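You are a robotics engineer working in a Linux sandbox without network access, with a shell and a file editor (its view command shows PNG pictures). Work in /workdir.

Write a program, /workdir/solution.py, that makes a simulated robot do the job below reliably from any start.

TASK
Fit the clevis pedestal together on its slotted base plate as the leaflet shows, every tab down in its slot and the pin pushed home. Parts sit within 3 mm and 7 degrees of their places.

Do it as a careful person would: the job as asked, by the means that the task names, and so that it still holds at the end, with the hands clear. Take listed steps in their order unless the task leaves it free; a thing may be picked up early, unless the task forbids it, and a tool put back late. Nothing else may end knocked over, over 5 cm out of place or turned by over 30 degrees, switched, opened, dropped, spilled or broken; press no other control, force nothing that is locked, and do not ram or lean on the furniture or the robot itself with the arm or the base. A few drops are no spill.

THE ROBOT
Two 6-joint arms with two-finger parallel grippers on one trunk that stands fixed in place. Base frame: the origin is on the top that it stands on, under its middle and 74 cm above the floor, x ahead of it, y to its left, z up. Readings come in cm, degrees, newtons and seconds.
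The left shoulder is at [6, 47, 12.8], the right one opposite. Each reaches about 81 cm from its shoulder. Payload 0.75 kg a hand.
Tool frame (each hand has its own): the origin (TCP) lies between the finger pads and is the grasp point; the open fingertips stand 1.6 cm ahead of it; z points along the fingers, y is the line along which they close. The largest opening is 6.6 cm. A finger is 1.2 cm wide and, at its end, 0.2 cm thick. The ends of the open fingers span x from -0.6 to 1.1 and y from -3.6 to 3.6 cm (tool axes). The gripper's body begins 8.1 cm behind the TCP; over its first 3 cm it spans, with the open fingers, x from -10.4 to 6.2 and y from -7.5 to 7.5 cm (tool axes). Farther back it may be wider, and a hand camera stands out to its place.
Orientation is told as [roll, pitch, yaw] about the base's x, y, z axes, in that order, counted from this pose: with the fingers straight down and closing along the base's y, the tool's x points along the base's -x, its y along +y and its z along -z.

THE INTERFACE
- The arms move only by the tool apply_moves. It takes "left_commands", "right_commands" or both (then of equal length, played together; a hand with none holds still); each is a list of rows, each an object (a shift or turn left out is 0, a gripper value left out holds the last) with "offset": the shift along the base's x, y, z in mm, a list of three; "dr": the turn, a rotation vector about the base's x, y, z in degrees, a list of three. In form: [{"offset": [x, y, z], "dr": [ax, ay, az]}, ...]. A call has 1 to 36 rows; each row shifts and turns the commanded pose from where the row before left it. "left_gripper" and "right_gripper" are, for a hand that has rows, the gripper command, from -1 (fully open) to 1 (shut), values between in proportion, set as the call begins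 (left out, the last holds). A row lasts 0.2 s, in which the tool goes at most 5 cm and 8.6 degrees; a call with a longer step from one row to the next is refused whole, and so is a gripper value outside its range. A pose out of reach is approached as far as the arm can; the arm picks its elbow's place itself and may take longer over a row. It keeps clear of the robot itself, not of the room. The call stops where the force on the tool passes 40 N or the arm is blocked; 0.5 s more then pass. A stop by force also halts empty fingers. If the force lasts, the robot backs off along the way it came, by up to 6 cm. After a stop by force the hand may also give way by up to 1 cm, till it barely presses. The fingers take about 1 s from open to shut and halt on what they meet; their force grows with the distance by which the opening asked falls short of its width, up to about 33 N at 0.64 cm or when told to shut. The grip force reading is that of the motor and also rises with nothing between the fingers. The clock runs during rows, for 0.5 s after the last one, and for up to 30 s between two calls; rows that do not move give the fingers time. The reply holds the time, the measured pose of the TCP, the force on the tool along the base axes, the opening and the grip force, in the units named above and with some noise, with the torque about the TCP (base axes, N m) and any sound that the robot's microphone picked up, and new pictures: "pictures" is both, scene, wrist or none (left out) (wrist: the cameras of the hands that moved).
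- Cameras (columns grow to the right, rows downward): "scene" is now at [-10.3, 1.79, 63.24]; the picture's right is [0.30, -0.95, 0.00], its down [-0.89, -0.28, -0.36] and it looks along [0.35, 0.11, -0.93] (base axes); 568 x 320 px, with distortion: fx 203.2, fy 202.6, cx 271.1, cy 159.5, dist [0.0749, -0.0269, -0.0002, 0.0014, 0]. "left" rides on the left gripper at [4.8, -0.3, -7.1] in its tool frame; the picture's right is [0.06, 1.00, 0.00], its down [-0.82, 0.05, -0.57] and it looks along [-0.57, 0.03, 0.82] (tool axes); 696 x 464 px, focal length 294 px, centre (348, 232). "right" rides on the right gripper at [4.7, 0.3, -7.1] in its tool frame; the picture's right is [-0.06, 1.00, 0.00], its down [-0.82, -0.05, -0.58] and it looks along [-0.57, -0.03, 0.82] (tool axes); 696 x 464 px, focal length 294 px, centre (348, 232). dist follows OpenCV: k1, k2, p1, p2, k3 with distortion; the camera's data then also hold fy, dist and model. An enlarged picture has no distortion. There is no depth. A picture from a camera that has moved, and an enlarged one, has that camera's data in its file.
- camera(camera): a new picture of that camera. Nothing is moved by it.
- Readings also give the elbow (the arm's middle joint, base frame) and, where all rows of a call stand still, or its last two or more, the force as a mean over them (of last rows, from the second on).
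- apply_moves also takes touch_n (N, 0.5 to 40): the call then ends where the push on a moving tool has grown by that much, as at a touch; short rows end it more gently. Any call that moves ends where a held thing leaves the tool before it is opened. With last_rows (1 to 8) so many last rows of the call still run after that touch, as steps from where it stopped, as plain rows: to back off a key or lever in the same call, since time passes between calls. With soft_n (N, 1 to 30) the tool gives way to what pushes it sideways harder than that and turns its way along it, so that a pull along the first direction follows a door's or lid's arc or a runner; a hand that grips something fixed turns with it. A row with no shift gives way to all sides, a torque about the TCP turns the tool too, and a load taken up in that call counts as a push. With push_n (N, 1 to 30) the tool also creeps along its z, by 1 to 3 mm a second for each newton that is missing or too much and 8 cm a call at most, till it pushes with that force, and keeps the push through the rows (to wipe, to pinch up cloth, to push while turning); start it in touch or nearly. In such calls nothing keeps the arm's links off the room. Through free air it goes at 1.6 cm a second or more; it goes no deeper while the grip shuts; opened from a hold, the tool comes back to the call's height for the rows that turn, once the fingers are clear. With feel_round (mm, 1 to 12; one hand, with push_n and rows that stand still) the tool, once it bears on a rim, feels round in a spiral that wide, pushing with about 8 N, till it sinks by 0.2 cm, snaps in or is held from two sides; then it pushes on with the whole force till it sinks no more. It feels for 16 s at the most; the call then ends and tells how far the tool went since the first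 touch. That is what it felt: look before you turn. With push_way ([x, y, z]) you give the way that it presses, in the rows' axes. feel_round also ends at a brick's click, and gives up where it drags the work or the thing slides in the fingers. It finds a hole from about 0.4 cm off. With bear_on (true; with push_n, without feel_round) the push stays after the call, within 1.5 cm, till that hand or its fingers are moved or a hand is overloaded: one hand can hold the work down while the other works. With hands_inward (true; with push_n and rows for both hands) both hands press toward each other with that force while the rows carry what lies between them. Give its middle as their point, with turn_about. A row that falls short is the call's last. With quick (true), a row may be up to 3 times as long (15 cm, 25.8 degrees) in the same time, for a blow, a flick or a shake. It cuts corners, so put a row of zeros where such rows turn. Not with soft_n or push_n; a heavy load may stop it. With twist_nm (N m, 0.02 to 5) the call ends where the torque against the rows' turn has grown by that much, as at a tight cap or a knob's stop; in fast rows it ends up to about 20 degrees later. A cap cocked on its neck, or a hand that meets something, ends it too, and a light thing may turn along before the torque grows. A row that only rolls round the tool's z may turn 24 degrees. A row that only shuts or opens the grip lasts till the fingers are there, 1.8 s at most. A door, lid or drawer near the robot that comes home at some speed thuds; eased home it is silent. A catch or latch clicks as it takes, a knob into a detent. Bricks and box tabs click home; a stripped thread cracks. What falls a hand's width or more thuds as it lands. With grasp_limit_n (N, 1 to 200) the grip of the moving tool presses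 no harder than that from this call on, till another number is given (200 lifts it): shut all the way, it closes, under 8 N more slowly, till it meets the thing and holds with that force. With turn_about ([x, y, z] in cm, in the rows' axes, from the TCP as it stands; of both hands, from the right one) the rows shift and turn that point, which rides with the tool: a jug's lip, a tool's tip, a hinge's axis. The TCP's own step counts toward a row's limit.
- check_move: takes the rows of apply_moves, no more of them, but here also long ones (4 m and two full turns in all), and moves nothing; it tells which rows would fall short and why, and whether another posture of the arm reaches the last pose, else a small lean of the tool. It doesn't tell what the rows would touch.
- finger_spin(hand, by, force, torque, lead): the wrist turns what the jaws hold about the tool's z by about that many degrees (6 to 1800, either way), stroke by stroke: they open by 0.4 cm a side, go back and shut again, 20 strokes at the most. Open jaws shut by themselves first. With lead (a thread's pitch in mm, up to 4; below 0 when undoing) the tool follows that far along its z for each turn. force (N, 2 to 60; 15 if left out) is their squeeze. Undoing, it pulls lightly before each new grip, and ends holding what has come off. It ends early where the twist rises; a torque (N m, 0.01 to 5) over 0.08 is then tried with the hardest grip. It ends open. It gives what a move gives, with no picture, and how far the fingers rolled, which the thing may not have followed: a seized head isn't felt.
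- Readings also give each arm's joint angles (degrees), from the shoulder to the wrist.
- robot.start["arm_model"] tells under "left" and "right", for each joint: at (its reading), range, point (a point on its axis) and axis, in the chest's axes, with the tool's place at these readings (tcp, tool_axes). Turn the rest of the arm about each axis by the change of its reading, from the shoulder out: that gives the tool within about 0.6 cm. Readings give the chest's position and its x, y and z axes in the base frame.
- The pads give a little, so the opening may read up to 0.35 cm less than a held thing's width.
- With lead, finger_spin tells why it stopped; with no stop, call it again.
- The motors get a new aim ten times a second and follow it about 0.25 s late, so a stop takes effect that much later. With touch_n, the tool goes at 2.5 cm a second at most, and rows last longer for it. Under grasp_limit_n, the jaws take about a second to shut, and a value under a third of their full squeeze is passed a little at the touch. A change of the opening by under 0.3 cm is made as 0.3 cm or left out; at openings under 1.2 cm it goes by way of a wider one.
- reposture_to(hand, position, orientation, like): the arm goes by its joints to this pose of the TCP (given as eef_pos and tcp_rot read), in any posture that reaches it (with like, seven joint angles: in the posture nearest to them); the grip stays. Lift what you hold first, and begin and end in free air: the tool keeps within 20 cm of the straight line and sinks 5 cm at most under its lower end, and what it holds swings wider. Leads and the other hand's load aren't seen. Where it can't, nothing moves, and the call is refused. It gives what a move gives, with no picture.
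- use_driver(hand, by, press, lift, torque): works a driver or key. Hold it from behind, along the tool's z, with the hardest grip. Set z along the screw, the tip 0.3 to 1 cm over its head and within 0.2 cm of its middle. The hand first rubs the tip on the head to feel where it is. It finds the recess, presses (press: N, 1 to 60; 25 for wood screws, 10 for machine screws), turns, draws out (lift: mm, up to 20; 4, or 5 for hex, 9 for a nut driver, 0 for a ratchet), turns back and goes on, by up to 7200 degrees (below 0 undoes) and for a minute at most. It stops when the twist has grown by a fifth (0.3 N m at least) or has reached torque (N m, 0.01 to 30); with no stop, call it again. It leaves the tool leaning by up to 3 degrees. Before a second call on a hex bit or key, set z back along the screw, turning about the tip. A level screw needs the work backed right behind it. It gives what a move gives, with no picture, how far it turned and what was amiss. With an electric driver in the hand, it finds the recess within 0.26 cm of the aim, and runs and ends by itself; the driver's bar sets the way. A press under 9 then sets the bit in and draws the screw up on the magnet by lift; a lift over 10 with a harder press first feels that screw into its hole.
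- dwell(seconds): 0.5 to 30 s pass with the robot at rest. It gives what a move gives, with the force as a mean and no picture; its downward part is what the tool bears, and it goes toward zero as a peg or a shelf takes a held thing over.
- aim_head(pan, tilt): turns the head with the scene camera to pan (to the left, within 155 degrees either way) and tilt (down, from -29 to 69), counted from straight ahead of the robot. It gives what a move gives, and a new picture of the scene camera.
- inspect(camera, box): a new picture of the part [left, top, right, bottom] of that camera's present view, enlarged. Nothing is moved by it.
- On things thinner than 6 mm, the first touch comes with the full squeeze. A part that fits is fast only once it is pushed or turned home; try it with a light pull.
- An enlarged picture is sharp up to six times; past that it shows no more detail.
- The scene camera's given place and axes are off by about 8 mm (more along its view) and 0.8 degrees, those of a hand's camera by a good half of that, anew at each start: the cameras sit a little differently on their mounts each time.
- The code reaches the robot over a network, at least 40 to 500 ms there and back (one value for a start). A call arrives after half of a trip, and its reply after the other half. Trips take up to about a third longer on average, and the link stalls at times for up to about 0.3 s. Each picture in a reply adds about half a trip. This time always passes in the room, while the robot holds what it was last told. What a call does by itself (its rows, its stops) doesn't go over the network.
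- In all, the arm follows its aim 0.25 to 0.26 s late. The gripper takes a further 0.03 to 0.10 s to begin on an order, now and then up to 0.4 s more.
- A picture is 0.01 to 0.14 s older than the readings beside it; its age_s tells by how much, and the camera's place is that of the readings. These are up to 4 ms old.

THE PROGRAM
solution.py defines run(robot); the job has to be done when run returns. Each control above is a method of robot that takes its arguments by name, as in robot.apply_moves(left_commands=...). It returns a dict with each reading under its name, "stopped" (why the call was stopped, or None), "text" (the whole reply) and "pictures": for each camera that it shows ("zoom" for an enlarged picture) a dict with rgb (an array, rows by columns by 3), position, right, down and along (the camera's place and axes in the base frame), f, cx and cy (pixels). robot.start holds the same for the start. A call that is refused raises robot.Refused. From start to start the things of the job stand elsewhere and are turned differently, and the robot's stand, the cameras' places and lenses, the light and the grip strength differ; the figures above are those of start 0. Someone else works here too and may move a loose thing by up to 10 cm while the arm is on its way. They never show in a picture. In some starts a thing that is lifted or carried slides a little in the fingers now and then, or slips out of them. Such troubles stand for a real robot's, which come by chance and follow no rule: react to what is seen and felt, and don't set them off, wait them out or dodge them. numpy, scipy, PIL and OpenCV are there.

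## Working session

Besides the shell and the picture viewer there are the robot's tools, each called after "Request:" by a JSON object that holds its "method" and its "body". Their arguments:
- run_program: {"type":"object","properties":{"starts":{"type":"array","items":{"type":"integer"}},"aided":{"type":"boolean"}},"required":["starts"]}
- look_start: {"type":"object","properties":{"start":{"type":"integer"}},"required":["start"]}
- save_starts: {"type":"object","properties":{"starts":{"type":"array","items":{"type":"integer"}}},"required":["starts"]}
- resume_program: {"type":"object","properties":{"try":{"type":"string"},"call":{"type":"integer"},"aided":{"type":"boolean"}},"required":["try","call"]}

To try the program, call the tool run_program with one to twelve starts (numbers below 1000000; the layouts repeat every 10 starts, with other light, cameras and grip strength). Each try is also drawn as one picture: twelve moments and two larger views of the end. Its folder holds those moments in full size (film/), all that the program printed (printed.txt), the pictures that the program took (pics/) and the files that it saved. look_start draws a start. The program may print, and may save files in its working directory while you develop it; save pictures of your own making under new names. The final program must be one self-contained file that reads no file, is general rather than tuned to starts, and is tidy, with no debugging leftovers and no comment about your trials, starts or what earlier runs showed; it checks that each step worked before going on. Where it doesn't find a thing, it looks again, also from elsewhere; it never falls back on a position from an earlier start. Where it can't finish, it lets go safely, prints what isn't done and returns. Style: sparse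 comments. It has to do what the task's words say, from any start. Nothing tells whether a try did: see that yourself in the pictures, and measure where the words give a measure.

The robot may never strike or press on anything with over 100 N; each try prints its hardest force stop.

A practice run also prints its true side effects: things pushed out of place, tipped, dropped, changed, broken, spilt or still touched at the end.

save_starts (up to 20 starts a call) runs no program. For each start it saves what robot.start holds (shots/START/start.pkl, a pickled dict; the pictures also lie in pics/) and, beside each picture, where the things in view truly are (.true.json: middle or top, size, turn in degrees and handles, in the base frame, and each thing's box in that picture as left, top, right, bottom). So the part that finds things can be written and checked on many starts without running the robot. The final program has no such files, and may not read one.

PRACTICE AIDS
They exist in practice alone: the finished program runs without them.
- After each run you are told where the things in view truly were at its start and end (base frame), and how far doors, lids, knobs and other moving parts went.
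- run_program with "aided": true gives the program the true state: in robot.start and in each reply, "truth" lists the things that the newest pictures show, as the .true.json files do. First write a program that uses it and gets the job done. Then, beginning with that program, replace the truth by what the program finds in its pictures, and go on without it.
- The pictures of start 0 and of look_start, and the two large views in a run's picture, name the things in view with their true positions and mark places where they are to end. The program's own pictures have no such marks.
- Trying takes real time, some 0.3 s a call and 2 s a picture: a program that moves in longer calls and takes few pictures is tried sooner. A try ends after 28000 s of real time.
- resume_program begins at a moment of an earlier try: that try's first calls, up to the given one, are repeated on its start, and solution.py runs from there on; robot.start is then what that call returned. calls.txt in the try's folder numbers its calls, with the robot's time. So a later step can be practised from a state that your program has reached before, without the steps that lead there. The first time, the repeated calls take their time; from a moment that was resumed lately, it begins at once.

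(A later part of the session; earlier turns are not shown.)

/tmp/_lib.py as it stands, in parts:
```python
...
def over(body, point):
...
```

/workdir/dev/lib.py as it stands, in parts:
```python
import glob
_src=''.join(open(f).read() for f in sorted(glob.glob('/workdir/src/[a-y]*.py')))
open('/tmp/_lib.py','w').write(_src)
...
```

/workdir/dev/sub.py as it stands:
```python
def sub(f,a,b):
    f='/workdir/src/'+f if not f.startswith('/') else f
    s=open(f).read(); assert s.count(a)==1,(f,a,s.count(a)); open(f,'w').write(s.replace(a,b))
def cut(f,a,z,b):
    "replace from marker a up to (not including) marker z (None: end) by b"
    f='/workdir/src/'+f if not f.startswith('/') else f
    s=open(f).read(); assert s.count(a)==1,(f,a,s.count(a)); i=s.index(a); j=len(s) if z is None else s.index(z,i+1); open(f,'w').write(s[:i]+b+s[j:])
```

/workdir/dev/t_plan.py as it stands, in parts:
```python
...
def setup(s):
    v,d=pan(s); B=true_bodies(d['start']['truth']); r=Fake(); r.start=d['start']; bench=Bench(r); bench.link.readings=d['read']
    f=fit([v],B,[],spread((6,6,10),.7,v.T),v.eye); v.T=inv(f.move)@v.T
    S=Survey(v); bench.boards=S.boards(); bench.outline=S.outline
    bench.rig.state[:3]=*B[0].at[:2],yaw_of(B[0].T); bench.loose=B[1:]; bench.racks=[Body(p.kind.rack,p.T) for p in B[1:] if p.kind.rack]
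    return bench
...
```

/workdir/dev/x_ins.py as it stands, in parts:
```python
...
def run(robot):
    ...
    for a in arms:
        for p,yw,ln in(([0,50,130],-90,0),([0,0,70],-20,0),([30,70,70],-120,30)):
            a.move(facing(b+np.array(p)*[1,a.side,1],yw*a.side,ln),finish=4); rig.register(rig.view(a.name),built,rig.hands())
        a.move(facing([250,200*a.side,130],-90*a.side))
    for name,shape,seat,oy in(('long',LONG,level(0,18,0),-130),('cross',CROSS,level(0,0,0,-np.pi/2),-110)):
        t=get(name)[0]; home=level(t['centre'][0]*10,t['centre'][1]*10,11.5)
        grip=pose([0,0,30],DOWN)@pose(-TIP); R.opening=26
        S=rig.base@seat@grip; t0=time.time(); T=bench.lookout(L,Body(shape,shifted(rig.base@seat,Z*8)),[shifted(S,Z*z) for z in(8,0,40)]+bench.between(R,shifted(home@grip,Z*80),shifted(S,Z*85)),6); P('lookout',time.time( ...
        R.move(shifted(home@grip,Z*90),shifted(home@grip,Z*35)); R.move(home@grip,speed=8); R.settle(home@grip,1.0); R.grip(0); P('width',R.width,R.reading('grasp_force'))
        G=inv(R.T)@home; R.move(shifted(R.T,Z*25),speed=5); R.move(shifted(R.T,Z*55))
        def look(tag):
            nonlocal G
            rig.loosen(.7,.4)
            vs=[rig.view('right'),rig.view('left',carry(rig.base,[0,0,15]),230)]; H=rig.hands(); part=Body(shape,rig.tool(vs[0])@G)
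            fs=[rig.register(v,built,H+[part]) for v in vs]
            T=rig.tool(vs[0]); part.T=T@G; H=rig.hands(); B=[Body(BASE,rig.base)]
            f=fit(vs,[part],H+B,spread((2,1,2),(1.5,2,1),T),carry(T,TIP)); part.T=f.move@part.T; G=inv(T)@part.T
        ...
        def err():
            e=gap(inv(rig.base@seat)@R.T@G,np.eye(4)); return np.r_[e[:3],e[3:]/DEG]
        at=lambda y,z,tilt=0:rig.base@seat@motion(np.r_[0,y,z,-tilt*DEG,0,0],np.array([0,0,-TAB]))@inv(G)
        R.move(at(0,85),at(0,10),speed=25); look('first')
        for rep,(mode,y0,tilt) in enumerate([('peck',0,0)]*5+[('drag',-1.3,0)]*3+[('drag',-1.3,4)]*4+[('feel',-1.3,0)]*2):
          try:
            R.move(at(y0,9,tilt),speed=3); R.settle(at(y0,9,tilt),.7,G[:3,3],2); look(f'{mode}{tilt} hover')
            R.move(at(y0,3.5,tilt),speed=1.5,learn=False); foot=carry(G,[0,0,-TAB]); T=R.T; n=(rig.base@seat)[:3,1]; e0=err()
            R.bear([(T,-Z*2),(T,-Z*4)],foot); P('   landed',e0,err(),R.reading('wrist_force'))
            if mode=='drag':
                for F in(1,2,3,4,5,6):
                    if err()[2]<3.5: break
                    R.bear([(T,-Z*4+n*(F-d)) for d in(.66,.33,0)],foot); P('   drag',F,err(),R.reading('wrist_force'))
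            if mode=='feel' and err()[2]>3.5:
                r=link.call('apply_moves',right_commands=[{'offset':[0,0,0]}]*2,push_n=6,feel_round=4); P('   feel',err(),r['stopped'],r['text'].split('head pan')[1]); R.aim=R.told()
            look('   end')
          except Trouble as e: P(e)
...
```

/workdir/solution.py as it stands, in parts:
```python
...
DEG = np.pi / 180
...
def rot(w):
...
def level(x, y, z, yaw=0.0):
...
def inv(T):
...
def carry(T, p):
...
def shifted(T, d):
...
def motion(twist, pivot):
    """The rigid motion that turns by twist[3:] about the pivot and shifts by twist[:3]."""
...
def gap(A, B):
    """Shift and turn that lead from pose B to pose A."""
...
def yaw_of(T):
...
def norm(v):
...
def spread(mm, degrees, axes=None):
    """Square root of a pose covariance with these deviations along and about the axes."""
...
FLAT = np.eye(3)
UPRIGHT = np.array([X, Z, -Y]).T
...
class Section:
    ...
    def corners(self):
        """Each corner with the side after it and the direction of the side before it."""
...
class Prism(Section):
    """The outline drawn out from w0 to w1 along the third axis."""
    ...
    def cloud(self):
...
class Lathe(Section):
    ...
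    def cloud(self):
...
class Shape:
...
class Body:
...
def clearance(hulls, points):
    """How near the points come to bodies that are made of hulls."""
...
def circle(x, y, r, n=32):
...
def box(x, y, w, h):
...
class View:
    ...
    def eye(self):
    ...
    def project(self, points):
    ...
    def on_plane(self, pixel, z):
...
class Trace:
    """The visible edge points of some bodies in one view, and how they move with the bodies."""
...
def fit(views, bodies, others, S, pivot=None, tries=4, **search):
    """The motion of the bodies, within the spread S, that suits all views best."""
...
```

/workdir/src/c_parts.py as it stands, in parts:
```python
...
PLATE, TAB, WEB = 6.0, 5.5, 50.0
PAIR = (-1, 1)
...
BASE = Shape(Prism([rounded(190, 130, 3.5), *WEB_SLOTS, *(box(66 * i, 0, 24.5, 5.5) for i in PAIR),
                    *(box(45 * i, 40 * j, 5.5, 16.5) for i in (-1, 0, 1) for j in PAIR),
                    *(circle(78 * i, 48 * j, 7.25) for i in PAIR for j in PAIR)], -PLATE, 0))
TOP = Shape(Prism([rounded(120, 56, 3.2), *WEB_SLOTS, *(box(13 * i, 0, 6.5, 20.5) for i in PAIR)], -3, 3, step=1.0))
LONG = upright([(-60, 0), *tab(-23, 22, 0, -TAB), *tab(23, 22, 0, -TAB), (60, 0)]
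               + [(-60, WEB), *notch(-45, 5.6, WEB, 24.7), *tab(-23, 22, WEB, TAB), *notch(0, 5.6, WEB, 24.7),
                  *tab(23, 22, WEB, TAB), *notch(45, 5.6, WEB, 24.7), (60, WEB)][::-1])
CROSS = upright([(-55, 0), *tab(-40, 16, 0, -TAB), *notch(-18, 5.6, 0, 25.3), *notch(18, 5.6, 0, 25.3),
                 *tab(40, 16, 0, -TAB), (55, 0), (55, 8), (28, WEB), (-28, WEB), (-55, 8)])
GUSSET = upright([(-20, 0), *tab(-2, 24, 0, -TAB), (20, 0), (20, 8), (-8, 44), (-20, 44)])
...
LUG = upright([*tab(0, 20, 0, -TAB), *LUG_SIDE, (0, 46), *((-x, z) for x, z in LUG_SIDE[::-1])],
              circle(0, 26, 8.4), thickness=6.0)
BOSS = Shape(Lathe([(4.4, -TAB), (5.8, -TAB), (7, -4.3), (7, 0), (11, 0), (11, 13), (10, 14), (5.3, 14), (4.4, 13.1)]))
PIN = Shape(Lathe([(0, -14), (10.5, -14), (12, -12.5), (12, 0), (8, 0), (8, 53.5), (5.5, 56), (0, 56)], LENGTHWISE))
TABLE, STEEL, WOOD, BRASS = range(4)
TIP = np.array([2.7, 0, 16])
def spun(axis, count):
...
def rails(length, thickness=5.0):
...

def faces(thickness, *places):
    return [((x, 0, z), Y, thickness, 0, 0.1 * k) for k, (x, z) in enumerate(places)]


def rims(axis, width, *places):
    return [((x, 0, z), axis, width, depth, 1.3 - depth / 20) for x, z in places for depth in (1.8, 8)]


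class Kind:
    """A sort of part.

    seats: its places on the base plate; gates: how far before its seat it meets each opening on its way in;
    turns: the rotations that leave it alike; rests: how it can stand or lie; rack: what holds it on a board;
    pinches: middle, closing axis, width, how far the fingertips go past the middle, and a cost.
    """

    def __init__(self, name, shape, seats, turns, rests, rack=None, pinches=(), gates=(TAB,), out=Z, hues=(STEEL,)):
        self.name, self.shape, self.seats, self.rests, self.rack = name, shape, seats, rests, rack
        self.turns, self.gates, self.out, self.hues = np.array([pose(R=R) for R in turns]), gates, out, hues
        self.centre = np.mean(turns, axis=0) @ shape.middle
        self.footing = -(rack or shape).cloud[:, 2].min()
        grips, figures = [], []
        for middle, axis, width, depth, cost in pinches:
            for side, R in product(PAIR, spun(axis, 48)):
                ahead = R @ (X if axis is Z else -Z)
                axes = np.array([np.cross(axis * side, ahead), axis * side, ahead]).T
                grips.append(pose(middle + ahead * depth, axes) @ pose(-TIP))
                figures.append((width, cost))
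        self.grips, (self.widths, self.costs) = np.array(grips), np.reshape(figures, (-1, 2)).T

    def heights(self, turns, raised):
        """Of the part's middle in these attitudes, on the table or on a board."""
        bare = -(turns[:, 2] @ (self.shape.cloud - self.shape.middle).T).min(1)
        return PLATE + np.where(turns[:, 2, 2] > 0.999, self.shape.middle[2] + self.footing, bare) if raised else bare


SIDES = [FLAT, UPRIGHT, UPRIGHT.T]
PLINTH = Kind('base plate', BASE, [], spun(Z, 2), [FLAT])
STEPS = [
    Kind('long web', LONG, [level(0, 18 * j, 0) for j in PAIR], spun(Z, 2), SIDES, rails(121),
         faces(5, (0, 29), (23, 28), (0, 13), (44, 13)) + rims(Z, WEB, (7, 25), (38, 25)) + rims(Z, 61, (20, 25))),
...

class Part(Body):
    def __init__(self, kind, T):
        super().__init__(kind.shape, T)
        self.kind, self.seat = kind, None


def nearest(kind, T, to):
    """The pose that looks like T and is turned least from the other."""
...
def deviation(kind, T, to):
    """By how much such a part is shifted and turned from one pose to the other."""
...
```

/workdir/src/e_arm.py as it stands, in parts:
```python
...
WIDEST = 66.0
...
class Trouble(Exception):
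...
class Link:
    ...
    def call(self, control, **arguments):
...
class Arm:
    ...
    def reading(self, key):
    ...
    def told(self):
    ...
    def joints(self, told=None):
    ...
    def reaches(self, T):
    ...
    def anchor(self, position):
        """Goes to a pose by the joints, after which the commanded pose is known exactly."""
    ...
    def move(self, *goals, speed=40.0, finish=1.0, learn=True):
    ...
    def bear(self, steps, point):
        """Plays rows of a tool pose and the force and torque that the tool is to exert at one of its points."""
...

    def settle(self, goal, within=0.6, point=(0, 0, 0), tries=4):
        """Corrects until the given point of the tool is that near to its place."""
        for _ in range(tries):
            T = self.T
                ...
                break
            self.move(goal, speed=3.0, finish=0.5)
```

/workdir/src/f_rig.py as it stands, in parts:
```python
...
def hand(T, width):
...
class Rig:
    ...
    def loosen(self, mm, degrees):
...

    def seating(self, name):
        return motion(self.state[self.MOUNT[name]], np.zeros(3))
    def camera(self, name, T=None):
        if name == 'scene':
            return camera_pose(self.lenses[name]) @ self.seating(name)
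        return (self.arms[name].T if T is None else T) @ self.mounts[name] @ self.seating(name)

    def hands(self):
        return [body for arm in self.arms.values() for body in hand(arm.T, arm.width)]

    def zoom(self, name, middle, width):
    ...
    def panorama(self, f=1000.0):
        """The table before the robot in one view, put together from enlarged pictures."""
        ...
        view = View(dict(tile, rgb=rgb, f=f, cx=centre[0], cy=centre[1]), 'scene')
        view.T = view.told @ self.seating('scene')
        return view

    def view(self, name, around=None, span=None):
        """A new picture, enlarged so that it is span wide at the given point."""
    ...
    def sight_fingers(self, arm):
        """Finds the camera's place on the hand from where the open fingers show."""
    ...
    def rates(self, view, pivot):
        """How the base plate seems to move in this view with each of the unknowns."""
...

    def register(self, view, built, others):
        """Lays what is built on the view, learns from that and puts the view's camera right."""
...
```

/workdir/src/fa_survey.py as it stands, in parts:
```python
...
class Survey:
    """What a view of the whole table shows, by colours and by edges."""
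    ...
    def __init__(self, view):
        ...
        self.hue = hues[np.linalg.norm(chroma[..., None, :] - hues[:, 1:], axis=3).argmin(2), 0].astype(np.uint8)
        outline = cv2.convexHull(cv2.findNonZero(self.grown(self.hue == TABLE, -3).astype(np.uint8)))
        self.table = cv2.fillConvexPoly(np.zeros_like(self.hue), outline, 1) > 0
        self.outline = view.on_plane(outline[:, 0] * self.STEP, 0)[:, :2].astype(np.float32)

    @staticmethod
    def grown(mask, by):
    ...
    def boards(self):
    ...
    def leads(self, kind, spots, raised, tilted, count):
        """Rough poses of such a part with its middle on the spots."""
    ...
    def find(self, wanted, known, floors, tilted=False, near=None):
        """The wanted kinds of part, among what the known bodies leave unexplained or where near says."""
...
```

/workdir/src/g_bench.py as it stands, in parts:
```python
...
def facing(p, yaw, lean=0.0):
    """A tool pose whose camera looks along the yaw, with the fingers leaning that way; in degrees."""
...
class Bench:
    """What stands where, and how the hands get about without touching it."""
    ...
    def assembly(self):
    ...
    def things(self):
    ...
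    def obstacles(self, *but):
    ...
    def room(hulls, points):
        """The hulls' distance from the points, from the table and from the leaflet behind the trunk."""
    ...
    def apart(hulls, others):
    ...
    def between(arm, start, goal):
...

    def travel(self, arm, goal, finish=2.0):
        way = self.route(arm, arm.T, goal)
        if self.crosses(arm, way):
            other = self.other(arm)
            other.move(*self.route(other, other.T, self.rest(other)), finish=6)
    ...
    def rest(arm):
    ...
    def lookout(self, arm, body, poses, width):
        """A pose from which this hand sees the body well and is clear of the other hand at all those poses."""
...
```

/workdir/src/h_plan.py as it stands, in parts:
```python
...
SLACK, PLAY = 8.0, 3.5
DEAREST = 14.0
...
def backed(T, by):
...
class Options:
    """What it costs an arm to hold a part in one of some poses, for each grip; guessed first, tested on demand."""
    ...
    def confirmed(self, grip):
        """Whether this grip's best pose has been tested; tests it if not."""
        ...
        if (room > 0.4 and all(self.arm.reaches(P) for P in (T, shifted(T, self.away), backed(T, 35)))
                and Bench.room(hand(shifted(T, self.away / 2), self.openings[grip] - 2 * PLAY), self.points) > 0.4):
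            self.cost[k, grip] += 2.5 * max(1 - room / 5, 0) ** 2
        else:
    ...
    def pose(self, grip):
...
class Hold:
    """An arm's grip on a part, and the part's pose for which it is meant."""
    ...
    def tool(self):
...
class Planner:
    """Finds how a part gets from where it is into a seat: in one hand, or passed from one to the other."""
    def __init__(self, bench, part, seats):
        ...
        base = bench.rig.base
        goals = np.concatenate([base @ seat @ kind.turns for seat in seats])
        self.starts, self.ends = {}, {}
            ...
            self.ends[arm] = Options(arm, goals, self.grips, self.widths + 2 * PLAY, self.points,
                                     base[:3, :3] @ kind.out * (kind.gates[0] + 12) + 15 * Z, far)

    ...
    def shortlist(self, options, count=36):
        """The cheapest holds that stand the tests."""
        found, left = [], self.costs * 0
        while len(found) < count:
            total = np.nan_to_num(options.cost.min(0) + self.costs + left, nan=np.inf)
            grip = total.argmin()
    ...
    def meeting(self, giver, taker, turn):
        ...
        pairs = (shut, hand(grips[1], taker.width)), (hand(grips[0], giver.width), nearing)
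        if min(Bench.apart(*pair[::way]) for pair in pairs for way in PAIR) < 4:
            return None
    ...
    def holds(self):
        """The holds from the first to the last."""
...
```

```bash
cd /workdir && python - <<'E'
exec(open('/workdir/dev/sub.py').read())
cut('c_parts.py',"def faces(","class Part(",'''def faces(thickness, *places):
    return [((x, 0, z), Y, thickness, 0, cost) for x, z, cost in places]


def rims(axis, width, *places):
    return [((x, 0, z), axis, width, depth, 2 - depth / 10) for x, z in places for depth in (1.8, 8)]


class Kind:
    """A sort of part.

    seats: its places on the base plate; out: the way out of them; gates: how far out it meets each opening;
    short: how far out the fingers have to leave it; crown: where it is pressed home;
    turns: the rotations that leave it alike; rests: how it can stand or lie; rack: what holds it on a board;
    pinches: middle, closing axis, width, how far the fingertips go past the middle, and a cost.
    """

    def __init__(self, name, shape, seats, turns, rests, rack=None, pinches=(), crown=(0, 0, 0),
                 gates=(TAB,), out=Z, short=0, hues=(STEEL,)):
        self.name, self.shape, self.seats, self.rests, self.rack = name, shape, seats, rests, rack
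        self.crown, self.gates, self.out, self.short, self.hues = np.array(crown), gates, out, short, hues
        self.turns = np.array([pose(R=R) for R in turns])
        self.centre = np.mean(turns, axis=0) @ shape.middle
        self.footing = -(rack or shape).cloud[:, 2].min()
        grips, figures = [], []
        for middle, axis, width, depth, cost in pinches:
            for side, R in product(PAIR, spun(axis, 48)):
                ahead = R @ (X if axis is Z else -Z)
                axes = np.array([np.cross(axis * side, ahead), axis * side, ahead]).T
                grips.append(pose(middle + ahead * depth, axes) @ pose(-TIP))
                figures.append((width, cost))
        self.grips, (self.widths, self.costs) = np.array(grips), np.reshape(figures, (-1, 2)).T

    def heights(self, turns, raised):
        """Of the part's middle in these attitudes, on the table or on a board."""
        bare = -(turns[:, 2] @ (self.shape.cloud - self.shape.middle).T).min(1)
        return PLATE + np.where(turns[:, 2, 2] > 0.999, self.shape.middle[2] + self.footing, bare) if raised else bare


SIDES = [FLAT, UPRIGHT, UPRIGHT.T]
PLINTH = Kind('base plate', BASE, [], spun(Z, 2), [FLAT])
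STEPS = [
    Kind('long web', LONG, [level(0, 18 * j, 0) for j in PAIR], spun(Z, 2), SIDES, rails(121),
         faces(5, (0, 29, 0), (23, 28, 0.6), (0, 13, 0.5), (44, 13, 1.5))
         + rims(Z, WEB, (53, 25)) + rims(Z, 61, (18, 25)), (0, 0, WEB)),
    Kind('cross web', CROSS, [level(45 * i, 0, 0, np.pi / 2) for i in (-1, 0, 1)], spun(Z, 2), SIDES, rails(111),
         faces(5, (2, 33, 0), (0, 20, 0.5), (33, 15, 1.5)) + rims(Z, WEB, (0, 25)), (0, 0, WEB),
         gates=(WEB, 24.7, TAB)),
    Kind('end gusset', GUSSET, [level(68, 0, 0), level(-68, 0, 0, np.pi)], [FLAT], SIDES, rails(51),
         faces(5, (-5, 18, 0), (-1, 14, 0), (-10, 26, 0.3), (5, 12, 0.3), (-10, 9, 0.4))
         + rims(X, 40, (0, 4)) + rims(Z, 49.5, (-11, 19.2)), (-13, 0, 44)),
    Kind('threaded boss', BOSS, [level(78 * i, 48 * j, 0) for i in PAIR for j in PAIR], spun(Z, 24), spun(X, 4)[:3],
         None, [((0, 0, 9), Y, 22, 4.5, 0), ((0, 0, 4.25), Z, 19.5, 7, 1), ((0, 0, 5), Y, 22, 4, 0.8)], (0, 0, 14),
         hues=(WOOD, STEEL)),
    Kind('top plate', TOP, [level(0, 0, WEB + 3)], [a @ b for a in spun(Z, 2) for b in spun(X, 2)], [FLAT],
         Shape(*(Prism([box(36 * i, 0, 8, 44)], -15, -3) for i in PAIR)),
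         [((0, 0, 0), Y, 56, 2, 0.6), ((11, 0, 0), Y, 56, 6, 0), ((42, 0, 0), Z, 6, 0, 1), ((0, 12, 0), Z, 6, 0, 1)],
         (0, 0, 3)),
    Kind('clevis lug', LUG, [level(13 * i, 0, WEB + PLATE, np.pi / 2) for i in PAIR], spun(Z, 2), SIDES, rails(51, 6),
         faces(6, (0, 27, 0), (0, 12, 0.2), (12, 18, 0.5)) + rims(X, 43, (0, 8)) + rims(Z, 51.5, (0, 20.2)),
         (0, 0, 46)),
    Kind('clevis pin', PIN, [level(-16, 0, WEB + PLATE + 26)], spun(X, 24), [FLAT],
         Shape(*(Prism([box(x, 0, 8, 26)], -16, 0.5) for x in (8, 32))),
         [((-7, 0, 0), Y, 24, 5, 0), ((20, 0, 0), Y, 16, 4, 0), ((45, 0, 0), Y, 16, 5, 0.3)], (-14, 0, 0),
         gates=(56, 30), out=-X, short=9, hues=(BRASS,)),
]


''')
sub('h_plan.py',"found, left = [], self.costs * 0","found, left = [], np.zeros(len(self.costs))")
sub('h_plan.py',"total = np.nan_to_num(options.cost.min(0) + self.costs + left, nan=np.inf)","total = options.cost.min(0) + self.costs + left")
sub('h_plan.py',"[base @ seat @ kind.turns for seat in seats]","[base @ shifted(seat, kind.out * kind.short) @ kind.turns for seat in seats]")
sub('h_plan.py',"if min(Bench.apart(*pair[::way]) for pair in pairs for way in PAIR) < 4:","if any(Bench.apart(*pair[::way]) < 4 for pair in pairs for way in PAIR):")
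sub('h_plan.py',"""                and Bench.room(hand(shifted(T, self.away / 2), self.openings[grip] - 2 * PLAY), self.points) > 0.4):
""","""                and all(Bench.room(hand(shifted(T, self.away * part), self.openings[grip] - 2 * PLAY), self.points) > 0.4
                        for part in (0.2, 0.4, 0.6))):
""")
sub('h_plan.py',"(kind.gates[0] + 12) + 15 * Z, far)","(kind.gates[0] + 25), far)")
cut('f_rig.py',"    def register(",None,'''    def register(self, views, built, others):
        """Lays what is built on each view and learns from that; gives the views that suit, their cameras put right."""
        good = []
        for view in views:
            base = self.base
            view.T = self.placed(view)
            pivot, H = base[:3, 3], self.rates(view, base[:3, 3])
            prior = H @ self.cov @ H.T + np.diag([0.4] * 3 + [0.1 * DEG] * 3) ** 2
            found = fit([view], [Body(body.shape, base @ body.T) for body in built], others,
                        np.linalg.cholesky(prior), pivot, crowd=2000, rounds=6)
            note('   register', view.name, '%.2f %.0f' % (found.share, found.amount), found.z)  #D
            if found.share < 0.42 or found.amount < 60:
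                continue
            gain = self.cov @ H.T @ np.linalg.inv(prior)
            self.state += gain @ gap(found.move @ base, base)
            self.cov -= gain @ (prior - found.cov) @ gain.T
            if view.name != 'scene':
                offsets = self.OFFSETS[view.name]
                self.cov[offsets, offsets] += np.eye(6) * (0.03 * DEG) ** 2
            good.append((view, inv(found.move @ base) @ view.T))
        for view, T in good:
            view.T = self.base @ T
        return [view for view, _ in good]


''')
sub('f_rig.py','''        if name == 'scene':
            view.T = view.told @ self.seating(name)
        else:
            view.q = self.arms[name].joints(view.told @ inv(self.mounts[name]))
            view.T = self.camera(name, self.tool(view))
        return view
''','''        if name != 'scene':
            view.q = self.arms[name].joints(view.told @ inv(self.mounts[name]))
        view.T = self.placed(view)
        return view

    def placed(self, view):
        return view.told @ self.seating('scene') if view.name == 'scene' else self.camera(view.name, self.tool(view))
''')
sub('f_rig.py',"        view.T = view.told @ self.seating('scene')\n        return view\n\n    def view","        view.T = self.placed(view)\n        return view\n\n    def view")
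E
cat > src/k_job.py <<'E'
# ---------------------------------------------------------------- the job

class Job(Bench):

    def park(self):
        for arm in self.arms:
            if norm(gap(arm.T, self.rest(arm))) > 15:
                self.travel(arm, self.rest(arm), finish=6)

    def survey(self):
        """Looks over the table with the hands out of the way, and finds the base plate again."""
        self.park()
        survey = Survey(self.rig.panorama())
        self.rig.loosen(2, 1)
        if self.outline is None or not self.rig.register([survey.view], self.built, self.loose):
            steel = survey.grown(survey.grown(survey.hue == STEEL, 4), -22) & survey.table
            state, cov = self.rig.state.copy(), self.rig.cov.copy()
            for lead in survey.leads(PLINTH, steel, np.zeros_like(steel), False, 5):
                self.rig.put(nearest(PLINTH, lead.T, self.rig.base))
                if self.rig.register([survey.view], self.built, []):
                    break
                self.rig.state[:], self.rig.cov[:] = state, cov
            else:
                raise Trouble('the base plate is not to be seen')
        return survey

    def calibrate(self, arm):
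        """Learns the arm's errors from how the base plate shows in a few postures."""
        for place, yaw, lean in (((0, 50, 136), -90, 0), ((0, 10, 100), -20, 0), ((30, 70, 100), -120, 30)):
            T = facing(self.rig.base[:3, 3] + np.array(place) * [1, arm.side, 1], yaw * arm.side, lean)
            if arm.reaches(T):
                self.travel(arm, T, finish=4)
                self.rig.register([self.rig.view(arm.name)], self.built, self.rig.hands())
        self.park()

    def begin(self):
        for arm in self.arms:
            arm.anchor(self.rest(arm)[:3, 3].tolist())
            self.rig.sight_fingers(arm)
        self.survey()
        for arm in self.arms:
            self.calibrate(arm)
        survey = self.survey()
        self.boards, self.outline = survey.boards(), survey.outline()
        self.loose = survey.find([kind for kind in STEPS for _ in kind.seats], self.assembly() + [self.trunk],
                                 self.boards)
        self.racks = [Body(part.kind.rack, part.T) for part in self.loose
                      if part.kind.rack and part.T[2, 2] > 0.99 and any(over(board, part.at) for board in self.boards)]
        if any(part.kind.short and part.T[:3, 0] @ self.rig.base[:3, 0] < 0 for part in self.loose):
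            self.rig.state[2] += np.pi
        snap('survey', [survey.view], self.loose + self.assembly())  #D

    def search(self, kind):
        """Brings the list of loose parts up to date, and looks for missing ones however they may lie."""
        survey = self.survey()
        fixed = self.assembly() + self.racks + [self.trunk]
        for part in list(self.loose):
            found = fit([survey.view], [part], fixed + self.loose, spread(1.5, 1), tries=1)
            if found.share < 0.55 or part.doubted:
                self.loose.remove(part)
        missing = [k for k in STEPS for _ in range(len(self.vacant(k)) - sum(p.kind is k for p in self.loose))]
        note('search', [k.name for k in missing])  #D
        self.loose += survey.find(missing, self.assembly() + self.loose + [self.trunk], self.boards)
        snap('search', [survey.view], self.loose + self.assembly())  #D
        keep(self, survey)  #D

    def vacant(self, kind):
        return [seat for seat in kind.seats if not any(getattr(part, 'seat', None) is seat for part in self.built)]

    def cover(self, *but):
        return [body for body in self.things() + self.rig.hands() + [self.trunk] if body not in but]

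    def spot(self, arm, part, S):
        """Measures a part with this hand's camera."""
        middle = carry(part.T, part.shape.middle)
        view = self.rig.view(arm.name, middle, 90 + 3 * part.shape.radius)
        found = fit([view], [part], self.cover(part), S, middle)
        note('  spot %.2f %.0f' % (found.share, found.amount), gap(found.move @ part.T, part.T) / [1, 1, 1, DEG, DEG, DEG])  #D
        snap('spot', [view], [Body(part.shape, found.move @ part.T)], self.cover(part))  #D
        if found.share < 0.5 or found.amount < 25:
            part.doubted = True
            raise Trouble(f'the {part.kind.name} is not where it was')
        part.T = found.move @ part.T

    def grasp(self, hold, part, S):
        """From just before the part: measures it, goes in and shuts the fingers on it."""
        arm, grip = hold.arm, inv(nearest(part.kind, part.T, hold.T)) @ part.T
        part.T = part.T @ inv(grip)
        self.spot(arm, part, S)
        inside = max(carry(inv(hold.grip), part.shape.cloud)[:, 2].min() * -1 + TIP[2], 0)
        arm.move(backed(part.T @ hold.grip, min(inside, 24) + 7), speed=12)
        self.spot(arm, part, spread(1, 0.7))
        arm.move(part.T @ hold.grip, speed=7)
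        arm.settle(part.T @ hold.grip, 1.1, TIP, 2)
        miss = gap(inv(arm.T) @ part.T @ hold.grip, np.eye(4))
        arm.grip(0)
        note('  grasp', arm.name, arm.width, arm.reading('grasp_force'), miss / [1, 1, 1, DEG, DEG, DEG])  #D
        if not hold.width - 4 < arm.width < hold.width + 2:
            arm.grip(hold.opening)
            arm.move(backed(arm.T, 40), speed=10)
            raise Trouble(f'the fingers missed the {part.kind.name}')
        arm.load, arm.hold = part, motion(miss * [1, 0, 1, 0, 1, 0], np.zeros(3)) @ inv(hold.grip)

    def let_go(self, arm):
        arm.bear([(arm.T, np.zeros(3))], TIP)
        arm.load.T = arm.T @ arm.hold
        arm.load = None
        arm.grip(min(max(arm.width + 2 * PLAY + 1, 12.5), WIDEST))
        arm.move(backed(arm.T, 40), speed=8, finish=4)

    def pick(self, hold, part):
        arm = hold.arm
        arm.opening = hold.opening
        self.travel(arm, backed(hold.tool, 55))
        self.grasp(hold, part, spread(4, (1.5, 1.5, 3)))
        arm.move(shifted(arm.T, 22 * Z), speed=5, finish=4)

    def hand_over(self, giving, taking, part):
        giver, taker = giving.arm, taking.arm
        taker.opening = taking.opening
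        for arm, hold in ((taker, taking), (giver, giving), (taker, taking)):
            self.travel(arm, backed(hold.tool, 50))
        giver.move(giving.tool, speed=15)
        part.T = giver.T @ giver.hold
        self.grasp(taking, part, spread((5, 3, 5), (2, 7, 2), giver.T))
        self.let_go(giver)

    def watch(self, hold, part, start):
        """Brings the other hand to where it sees the seat."""
        out = self.rig.base[:3, :3] @ part.kind.out
        poses = [shifted(hold.tool, out * by) for by in (part.kind.gates[0], 0, part.kind.gates[0] + 15)]
        above = [shifted(T, Z * max(0, poses[-1][2, 3] + 60 - T[2, 3])) for T in (start, poses[-1])]
        poses += [backed(hold.tool, 40)] + self.between(hold.arm, *above)
        other = self.other(hold.arm)
        other.opening = WIDEST
        self.travel(other, self.lookout(other, Body(part.shape, shifted(hold.T, out * 8)), poses, hold.width), finish=5)

    def views(self, part, arms):
        """Both hands' pictures of a part near the base plate, their cameras put right by that plate."""
        middle = carry(part.T, part.shape.middle)
        self.rig.loosen(0.7, 0.4)
        views = [self.rig.view(arms[0].name), self.rig.view(arms[1].name, middle, 160 + part.shape.radius)]
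        views = self.rig.register(views, self.built, self.rig.hands() + self.loose + [self.trunk])
        if not views:
            raise Trouble('the base plate is not where it was')
        return views

    def look(self, arm):
        """Measures how the part lies in the hand."""
        part = arm.load
        part.T = arm.T @ arm.hold
        views = self.views(part, (arm, self.other(arm)))
        T = arm.T
        part.T = T @ arm.hold
        for S, tries in ((spread((4, 1.5, 4), (2, 6, 2), T), 4), (spread(0.7, 1), 0)):
            found = fit(views, [part], self.cover(part), S, carry(T, TIP), tries)
            part.T = found.move @ part.T
        note('  look', np.array(found.shares), '%.0f' % found.amount, gap(inv(T) @ part.T @ inv(arm.hold), np.eye(4)) / [1, 1, 1, DEG, DEG, DEG], 'base', self.rig.state[:3] / [1, 1, DEG])  #D
        snap('look', views, [part] + self.assembly(), self.rig.hands())  #D
        if found.share < 0.45:
            raise Trouble(f'the {part.kind.name} is not to be seen in the hand')
        arm.hold = inv(T) @ part.T

    def insert(self, arm, seat):
        """Leads the held part into its seat; tells whether it went in."""
        kind = arm.load.kind

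        def at(out):
            return self.rig.base @ shifted(seat, kind.out * out) @ inv(arm.hold)

        def out():
            note('    at', gap(inv(self.rig.base) @ arm.T @ arm.hold, seat) / [1, 1, 1, DEG, DEG, DEG], arm.reading('wrist_force'))  #D
            return gap(inv(self.rig.base) @ arm.T @ arm.hold, seat)[:3] @ kind.out

        def through(gate, feel):
            if gate == kind.gates[0]:
                arm.move(at(gate + 3), speed=4)
                arm.settle(at(gate + 3), 0.7, arm.hold[:3, 3], 2)
            else:
                arm.move(at(gate + 2), speed=3, learn=False)
            arm.move(at(gate - 4.5), speed=1.5, learn=False)
            if feel and out() > gate - 2.2:
                arm.feel(-self.rig.base[:3, :3] @ kind.out)
            return out() < gate - 2.2

        self.travel(arm, at(kind.gates[0] + 13))
        for attempt in range(5):
            self.look(arm)
            if self.room(hand(at(kind.short), arm.width), self.obstacles(arm.load)) < 0 or not arm.reaches(at(kind.short)):
                raise Trouble(f'the {kind.name} has slid too far in the fingers')
            if all(through(gate, attempt > 0 and gate == TAB) for gate in kind.gates):
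                arm.move(at(kind.short or -2.5), speed=2, learn=False)
                if out() < kind.short + 2.5:
                    return True
            arm.move(shifted(arm.T, self.rig.base[:3, :3] @ kind.out * (kind.gates[0] + 6 - out())), speed=3, learn=False)
        return False

    def examine(self, part, seat, arm):
        """Measures a part that was left in its seat; tells whether it is home."""
        T = inv(self.rig.base) @ part.T
        views = self.views(part, (arm, self.other(arm)))
        part.T = self.rig.base @ T
        for S, tries in ((spread(1 + 1.5 * abs(part.kind.out), 2, self.rig.base), 4), (spread(0.5, 0.7), 0)):
            found = fit(views, [part], self.cover(part), S, tries=tries)
            part.T = found.move @ part.T
        off, askew = deviation(part.kind, part.T, self.rig.base @ seat)
        note('  examine', np.array(found.shares), '%.0f off %.2f askew %.1f' % (found.amount, off, askew / DEG), (inv(self.rig.base) @ part.T - seat)[:3, 3])  #D
        snap('examine', views, [part] + self.assembly(), self.rig.hands())  #D
        if found.share < 0.45:
            part.doubted = True
            raise Trouble(f'the {part.kind.name} did not stay in its seat')
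        return off < 1.3 and askew < 3 * DEG

    def press(self, part):
        """Pushes a part home with the fingertips; gives the arm that did it."""
        kind = part.kind
        side = np.cross(kind.out, Y)
        tips = np.array([pose(kind.crown, rot(Y * a * DEG) @ np.array([side * s, Y * s, -kind.out]).T) @ pose(-TIP)
                         for a in range(-70, 71, 10) for s in PAIR])
        opening = 13.0 if kind.shape is BOSS else 0.0
        out = self.rig.base[:3, :3] @ kind.out
        poses = np.array([T for T in part.T @ kind.turns if T[:3, :3] @ kind.out @ out > 0])
        options = [Options(arm, pose(out * 14) @ poses, tips, np.full(len(tips), opening + 2 * PLAY), self.obstacles(),
                           out * 10) for arm in self.arms]
        while True:
            best = min(options, key=lambda option: option.cost.min())
            k = best.cost.min(0).argmin()
            if best.cost.min() > DEAREST:
                raise Trouble(f'no hand can press the {kind.name} home')
            if best.confirmed(k):
                break
        arm, T = best.arm, best.pose(k) @ tips[k]
        touch = next((by for by in np.arange(0, 20, 0.25) if clearance(hand(shifted(T, -out * by), opening), part.cloud) < 0), 14)
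        left = (inv(self.rig.base) @ part.T - part.seat)[:3, 3] @ kind.out
        self.watch(Hold(arm, part.T, inv(part.T) @ T, opening), part, T)
        arm.opening = opening
        self.travel(arm, T)
        arm.move(shifted(T, -out * (touch + left + 1)), speed=1.5, learn=False)
        note('  press', arm.name, touch, left, gap(arm.T, T)[:3] @ out, arm.reading('wrist_force'))  #D
        arm.move(T, backed(T, 30), speed=8)
        arm.grip(WIDEST)
        part.T = shifted(part.T, -out * left)
        return arm

    def fit_one(self, kind):
        """One attempt at getting one more part of this kind home."""
        parts = [part for part in self.loose if part.kind is kind]
        if not parts:
            raise Trouble(f'no {kind.name} is to be seen')
        held = [arm.load for arm in self.arms if arm.load]
        part = held[0] if held else min(parts, key=lambda p: norm(p.at - self.rig.base[:3, 3]))
        first, *passing, last = Planner(self, part, self.vacant(kind)).holds()
        note('==', kind.name, *(describe(h) for h in (first, *passing, last)))  #D
        goal = shifted(inv(self.rig.base) @ last.T, -kind.out * kind.short)
        part.seat = min(kind.seats, key=lambda seat: norm((seat - goal)[:3, 3]))
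        if not passing:
            if not held:
                self.travel(first.arm, backed(first.tool, 55))
            self.watch(last, part, first.tool)
        if not held:
            self.pick(first, part)
        if passing:
            self.hand_over(*passing, part)
            self.watch(last, part, last.arm.T)
        arm = last.arm
        if not self.insert(arm, goal):
            raise Trouble(f'the {kind.name} does not go in')
        self.let_go(arm)
        for _ in range(3):
            if self.examine(part, part.seat, arm):
                self.loose.remove(part)
                part.T = nearest(kind, inv(self.rig.base) @ part.T, part.seat)
                part.T = motion(gap(part.T, part.seat) / 2, part.seat[:3, 3]) @ part.seat
                self.built.append(part)
                return
            arm = self.press(part)
        raise Trouble(f'the {kind.name} does not go home')

    def work(self):
        self.begin()
        for kind in STEPS:
            troubles = 0
            while self.vacant(kind):
                try:
                    self.fit_one(kind)
                except Trouble as trouble:
                    note('TROUBLE', trouble)  #D
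                    print('TROUBLE', self.link.readings['clock'], trouble)  #D
                    troubles += 1
                    if troubles > 3:
                        raise
                    for arm in self.arms:
                        if arm.load and arm.width < 2:
                            arm.load.doubted, arm.load = True, None
                    if not any(arm.load for arm in self.arms):
                        self.search(kind)


def run(robot):
    job = Job(robot)
    watch_job(job)  #D
    try:
        job.work()
    except Trouble as trouble:
        print(f'Stopped: {trouble}.')
    left = [f'{len(job.vacant(kind))} x {kind.name}' for kind in STEPS if job.vacant(kind)]
    print('Not fitted: ' + ', '.join(left) if left else 'The pedestal is fitted together.')
E
python - <<'E'
exec(open('/workdir/dev/sub.py').read())
sub('c_parts.py',"self.kind, self.seat = kind, None","self.kind, self.seat, self.doubted = kind, None, False")
sub('f_rig.py','''    def seating(''','''    def put(self, T):
        """Takes a rough new place for the base plate."""
        self.state[self.PLATE] = *T[:2, 3], yaw_of(T)
        self.cov[self.PLATE] = self.cov[:, self.PLATE] = 0
        self.loosen(12, 2)

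    def seating(''')
sub('fa_survey.py','''        outline = cv2.convexHull(cv2.findNonZero(self.grown(self.hue == TABLE, -3).astype(np.uint8)))
        self.table = cv2.fillConvexPoly(np.zeros_like(self.hue), outline, 1) > 0
        self.outline = view.on_plane(outline[:, 0] * self.STEP, 0)[:, :2].astype(np.float32)
''','''        self.corners = cv2.convexHull(cv2.findNonZero(self.grown(self.hue == TABLE, -3).astype(np.uint8)))
        self.table = cv2.fillConvexPoly(np.zeros_like(self.hue), self.corners, 1) > 0

    def outline(self):
        return self.view.on_plane(self.corners[:, 0] * self.STEP, 0)[:, :2].astype(np.float32)
''')
sub('/workdir/dev/t_plan.py','S.outline','S.outline()')
sub('e_arm.py','''    def settle(''','''    def feel(self, way):
        """Has the robot feel round for the opening on whose rim the load bears."""
        self.link.call('apply_moves', push_n=6, feel_round=3, push_way=way.tolist(),
                       **{self.name + '_commands': [{'offset': [0, 0, 0]}] * 2})
        note('    feel', self.link.readings['stopped'])  #D
        self.aim, self.drift = self.told(), np.zeros(6)

    def settle(''')
sub('g_bench.py','''    def travel(self, arm, goal, finish=2.0):
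''','''    def travel(self, arm, goal, finish=2.0):
        if norm(gap(goal, arm.T) / [4, 4, 4, 0.03, 0.03, 0.03]) < 1:
            return
''')
E
cat > dev/dbg.py <<'E'


import pickle, time, os
np.set_printoptions(suppress=True, precision=2, linewidth=250)
cv2.setNumThreads(1)
_D = {'n': 0, 'job': None, 'log': None}
def watch_job(job):
    _D['job'] = job; _D['log'] = open('log.txt', 'w')
def note(*a):
    if _D['log']: print('%.0f' % _D['job'].link.readings['clock'], *a, file=_D['log'], flush=True)
def describe(h):
    T = h.tool; return f"| {h.arm.name[0]} tip{carry(h.grip,TIP).round()} at{T[:3,3].round()} z{T[:3,2]} face{np.arctan2(-T[1,0],-T[0,0])/DEG:.0f}"
def snap(tag, views, bodies, others=()):
    if not _D['log']: return
    ims = []
    for view in views:
        im = (255 * (view.rgb / 255.) ** .75).astype(np.uint8)
        for k, group in enumerate([bodies[:1], bodies[1:]]):
            if group:
                t = Trace(view, group, [o for o in list(bodies) + list(others) if o not in group], limit=2500)
                for p in view.project(t.points): cv2.circle(im, tuple((p * 16).round().astype(int)), 7, [(255, 0, 0), (255, 255, 0)][k], -1, cv2.LINE_AA, 4)
        ims.append((im[::-1, ::-1, ::-1] if view.name != 'scene' else im[..., ::-1]))
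    h = min(len(i) for i in ims)
    cv2.imwrite('d%04.0f_%s.jpg' % (_D['job'].link.readings['clock'], tag), np.hstack([i[:h] for i in ims]))
def keep(job, survey):
    if not _D['log']: return
    v = survey.view
    pickle.dump(dict(rgb=v.rgb, f=v.f, cx=v.centre[0] + .5, cy=v.centre[1] + .5, T=v.T, start=job.link.robot.start, read=job.link.readings, state=job.rig.state, cov=job.rig.cov,
                     built=[(p.kind.name, p.T) for p in job.built[1:]], loose=[(p.kind.name, p.T) for p in job.loose],
                     racks=[(k.name, r.T) for r in job.racks for k in STEPS if k.rack is r.shape]), open('pan%04.0f.pkl' % job.link.readings['clock'], 'wb'))
E
cat > build.py <<'E'
import glob,sys
final='--final' in sys.argv
files=sorted(glob.glob('/workdir/src/[a-y]*.py'))+([] if final else ['/workdir/dev/dbg.py'])+[a for a in sys.argv[1:] if a[0]!='-']
s=''.join(open(f).read() for f in files)
if final: s=''.join(l for l in s.splitlines(True) if not l.rstrip().endswith('#D'))
open('/workdir/solution.py','w').write(s.rstrip()+'\n')
compile(s,'solution.py','exec')
E
sed -i "s#sorted(glob.glob('/workdir/src/\[a-y\]\*.py')))#sorted(glob.glob('/workdir/src/[a-y]*.py'))+['/workdir/dev/dbg.py'])#" dev/lib.py; head -3 dev/lib.py
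python build.py; export OMP_NUM_THREADS=1 OPENBLAS_NUM_THREADS=1; python dev/t_plan.py 3
```

```text
import glob
_src=''.join(open(f).read() for f in sorted(glob.glob('/workdir/src/[a-y]*.py'))+['/workdir/dev/dbg.py'])
open('/tmp/_lib.py','w').write(_src)
3 [144.     1.     1.43]
long web 1 1.2 t0.2 | r tip[ 0.  0. 29.] at[127.   6.  51.] z[ 0.  0. -1.] face82
long web 0 1.2 t0.1 | r tip[ 0.  0. 29.] at[162.   1.  51.] z[ 0.  0. -1.] face82
cross web 0 1.5 t0.3 | r tip[ 2.  0. 33.] at[138. -44.  55.] z[ 0.  0. -1.] face-8
cross web 0 1.5 t0.2 | r tip[ 2.  0. 33.] at[145.   1.  55.] z[ 0.  0. -1.] face-8
cross web 0 2.8 t0.8 | r tip[ 2.  0. 33.] at[153.  45.  55.] z[ 0.13 -0.02 -0.99] face-8
end gusset 0 2.9 t3.1 | l tip[ 5.  0. 12.] at[154.  75.  34.] z[-0.04 -0.26 -0.97] face-98
end gusset 0 3.2 t1.5 | l tip[ 5.  0. 12.] at[133. -76.  34.] z[ 0.02  0.13 -0.99] face-98
threaded boss 3 0.8 t0.5 | l tip[0. 0. 4.] at[108.  82.  26.] z[ 0.  0. -1.] face-68
threaded boss 2 1.0 t0.9 | l tip[0. 0. 4.] at[201.  69.  26.] z[ 0.  0. -1.] face-128
threaded boss 0 1.5 t2.1 | l tip[1. 0. 5.] at[181. -84.  27.] z[ 0.02 -0.13 -0.99] face-83
threaded boss 0 1.6 t2.0 | l tip[-1.  0.  5.] at[ 85. -70.  27.] z[-0.12 -0.05 -0.99] face-158
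top plate 0 1.2 t0.8 | l tip[12.  0.  6.] at[142. -11.  69.] z[-0.02 -0.13 -0.99] face-98
clevis lug 1 1.5 t0.0 | l tip[ 0.  0. 27.] at[148.  13. 105.] z[ 0.  0. -1.] face-8
clevis lug 0 1.5 t0.0 | l tip[ 0.  0. 27.] at[145. -12. 105.] z[ 0.  0. -1.] face-8
clevis pin 0 1.3 t0.3 | l tip[-8.  0.  5.] at[136. -32.  99.] z[ 0.24 -0.16 -0.96] face-100
```

```bash
cd /workdir && python - <<'E'
exec(open('/workdir/dev/sub.py').read())
sub('k_job.py',"if self.outline is None or not self.rig.register","if not self.rig.state[:2].any() or not self.rig.register")
E
python build.py
```

```text
(no output)
```

Request:
{"method": "run_program", "body": {"starts": [3,2], "aided": true}}

```text
start 3: the program ran to its end; ended at 438 s after 263 calls; force stops 1, the hardest at 48 N; side effects: none; picture: runs/015_start3/film.png
truly, at the start (base frame, cm): slotted base plate middle [14.4, 0.1, 0.3], turned 82.0 degrees; long web middle [14.0, -18.0, 3.7], turned -180.0 degrees; end gusset middle [6.0, 17.7, 3.1], turned 180.0 degrees; clevis lug middle [6.0, 26.8, 3.2], turned -180.0 degrees; long web middle [14.0, -22.5, 3.7], turned -180.0 degrees; end gusset middle [6.0, 22.2, 3.1], turned 180.0 degrees; clevis lug middle [6.0, 31.3, 3.2], turned -180.0 degrees; cross web middle [14.0, -27.0, 3.4], turned -180.0 degrees; cross web middle [14.0, -31.5, 3.4], turned -180.0 degrees; cross web middle [14.0, -36.0, 3.4], turned -180.0 degrees; threaded boss middle [24.8, 14.4, 1.0], turned 91.0 degrees; threaded boss middle [28.2, 21.5, 1.0], turned 101.0 degrees; threaded boss middle [28.6, 26.0, 1.0], turned 109.0 degrees; threaded boss middle [31.3, 31.8, 1.0], turned 77.0 degrees; top plate middle [14.6, 21.9, 2.1], turned 92.0 degrees; clevis pin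 middle [15.0, 34.0, 2.2], turned 90.0 degrees
truly, at the end (base frame, cm): slotted base plate middle [14.4, 0.0, 0.3], turned 82.0 degrees; long web middle [12.6, 0.3, 3.1], turned -98.0 degrees; end gusset middle [6.0, 17.7, 3.1], turned 180.0 degrees; clevis lug middle [6.0, 26.8, 3.2], turned -180.0 degrees; long web middle [16.2, -0.2, 3.1], turned -98.0 degrees; end gusset middle [6.0, 22.2, 3.1], turned 180.0 degrees; clevis lug middle [6.0, 31.3, 3.2], turned -180.0 degrees; cross web middle [13.7, -4.4, 2.8], turned 172.0 degrees; cross web middle [14.4, 0.0, 2.8], turned 172.0 degrees; cross web middle [14.0, -36.0, 3.4], turned -180.0 degrees; threaded boss middle [24.8, 14.4, 1.0], turned 91.0 degrees; top plate middle [14.6, 21.9, 2.1], turned 92.0 degrees; clevis pin middle [15.0, 34.0, 2.2], turned 90.0 degrees; leaflet middle [-23.1, 5.9, 13.3], turned 111.0 degrees
TROUBLE 195.3 stopped in row 6 (right hand): the force on the tool passed its limit at 48 N (the readings are from after the stop); the commanded pose is now the measured one
TROUBLE 356.1 the fingers missed the cross web
TROUBLE 396.9 the fingers missed the cross web
TROUBLE 438.3 the fingers missed the cross web
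Stopped: the fingers missed the cross web.
Not fitted: 1 x cross web, 2 x end gusset, 4 x threaded boss, 1 x top plate, 2 x clevis lug, 1 x clevis pin

start 2: the program ran to its end; ended at 484 s after 263 calls; force stops 0; side effects: none; picture: runs/015_start2/film.png
truly, at the start (base frame, cm): slotted base plate middle [14.3, -4.5, 0.3], turned 88.0 degrees; long web middle [14.0, -18.0, 3.7], turned -180.0 degrees; end gusset middle [6.0, 17.7, 3.1], turned 180.0 degrees; clevis lug middle [6.0, 26.8, 3.2], turned -180.0 degrees; long web middle [14.0, -22.5, 3.7], turned -180.0 degrees; end gusset middle [6.0, 22.2, 3.1], turned 180.0 degrees; clevis lug middle [6.0, 31.3, 3.2], turned -180.0 degrees; cross web middle [14.0, -27.0, 3.4], turned -180.0 degrees; cross web middle [14.0, -31.5, 3.4], turned -180.0 degrees; cross web middle [14.0, -36.0, 3.4], turned -180.0 degrees; threaded boss middle [19.2, 8.7, 1.0], turned 89.0 degrees; threaded boss middle [26.5, 10.7, 1.0], turned 106.0 degrees; threaded boss middle [31.9, 19.2, 1.0], turned 102.0 degrees; threaded boss middle [25.5, 25.7, 1.0], turned 127.0 degrees; top plate middle [13.2, 22.1, 2.1], turned 89.0 degrees; clevis pin middle [15.0, 34.0, 2.2], turned 90.0 degrees
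truly, at the end (base frame, cm): slotted base plate middle [14.3, -4.5, 0.3], turned 88.0 degrees; long web middle [12.5, -4.4, 3.1], turned -92.0 degrees; end gusset middle [6.0, 17.7, 3.1], turned 180.0 degrees; clevis lug middle [6.0, 26.8, 3.2], turned -180.0 degrees; long web middle [16.0, -4.6, 3.1], turned -92.0 degrees; end gusset middle [6.0, 22.2, 3.1], turned 180.0 degrees; clevis lug middle [6.0, 31.3, 3.2], turned -180.0 degrees; cross web middle [14.1, -9.0, 2.8], turned 178.0 degrees; cross web middle [14.2, -4.5, 2.8], turned 178.0 degrees; cross web middle [14.0, -36.0, 3.4], turned -180.0 degrees; threaded boss middle [19.2, 8.7, 1.0], turned 89.0 degrees; threaded boss middle [26.5, 10.7, 1.0], turned 106.0 degrees; top plate middle [13.2, 22.1, 2.1], turned 89.0 degrees; clevis pin middle [15.0, 34.0, 2.2], turned 90.0 degrees; leaflet middle [-20.9, -2.8, 13.3], turned 98.0 degrees
TROUBLE 309.7 the fingers missed the cross web
TROUBLE 365.2 the fingers missed the cross web
TROUBLE 424.5 the fingers missed the cross web
TROUBLE 483.9 the fingers missed the cross web
Stopped: the fingers missed the cross web.
Not fitted: 1 x cross web, 2 x end gusset, 4 x threaded boss, 1 x top plate, 2 x clevis lug, 1 x clevis pin
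```

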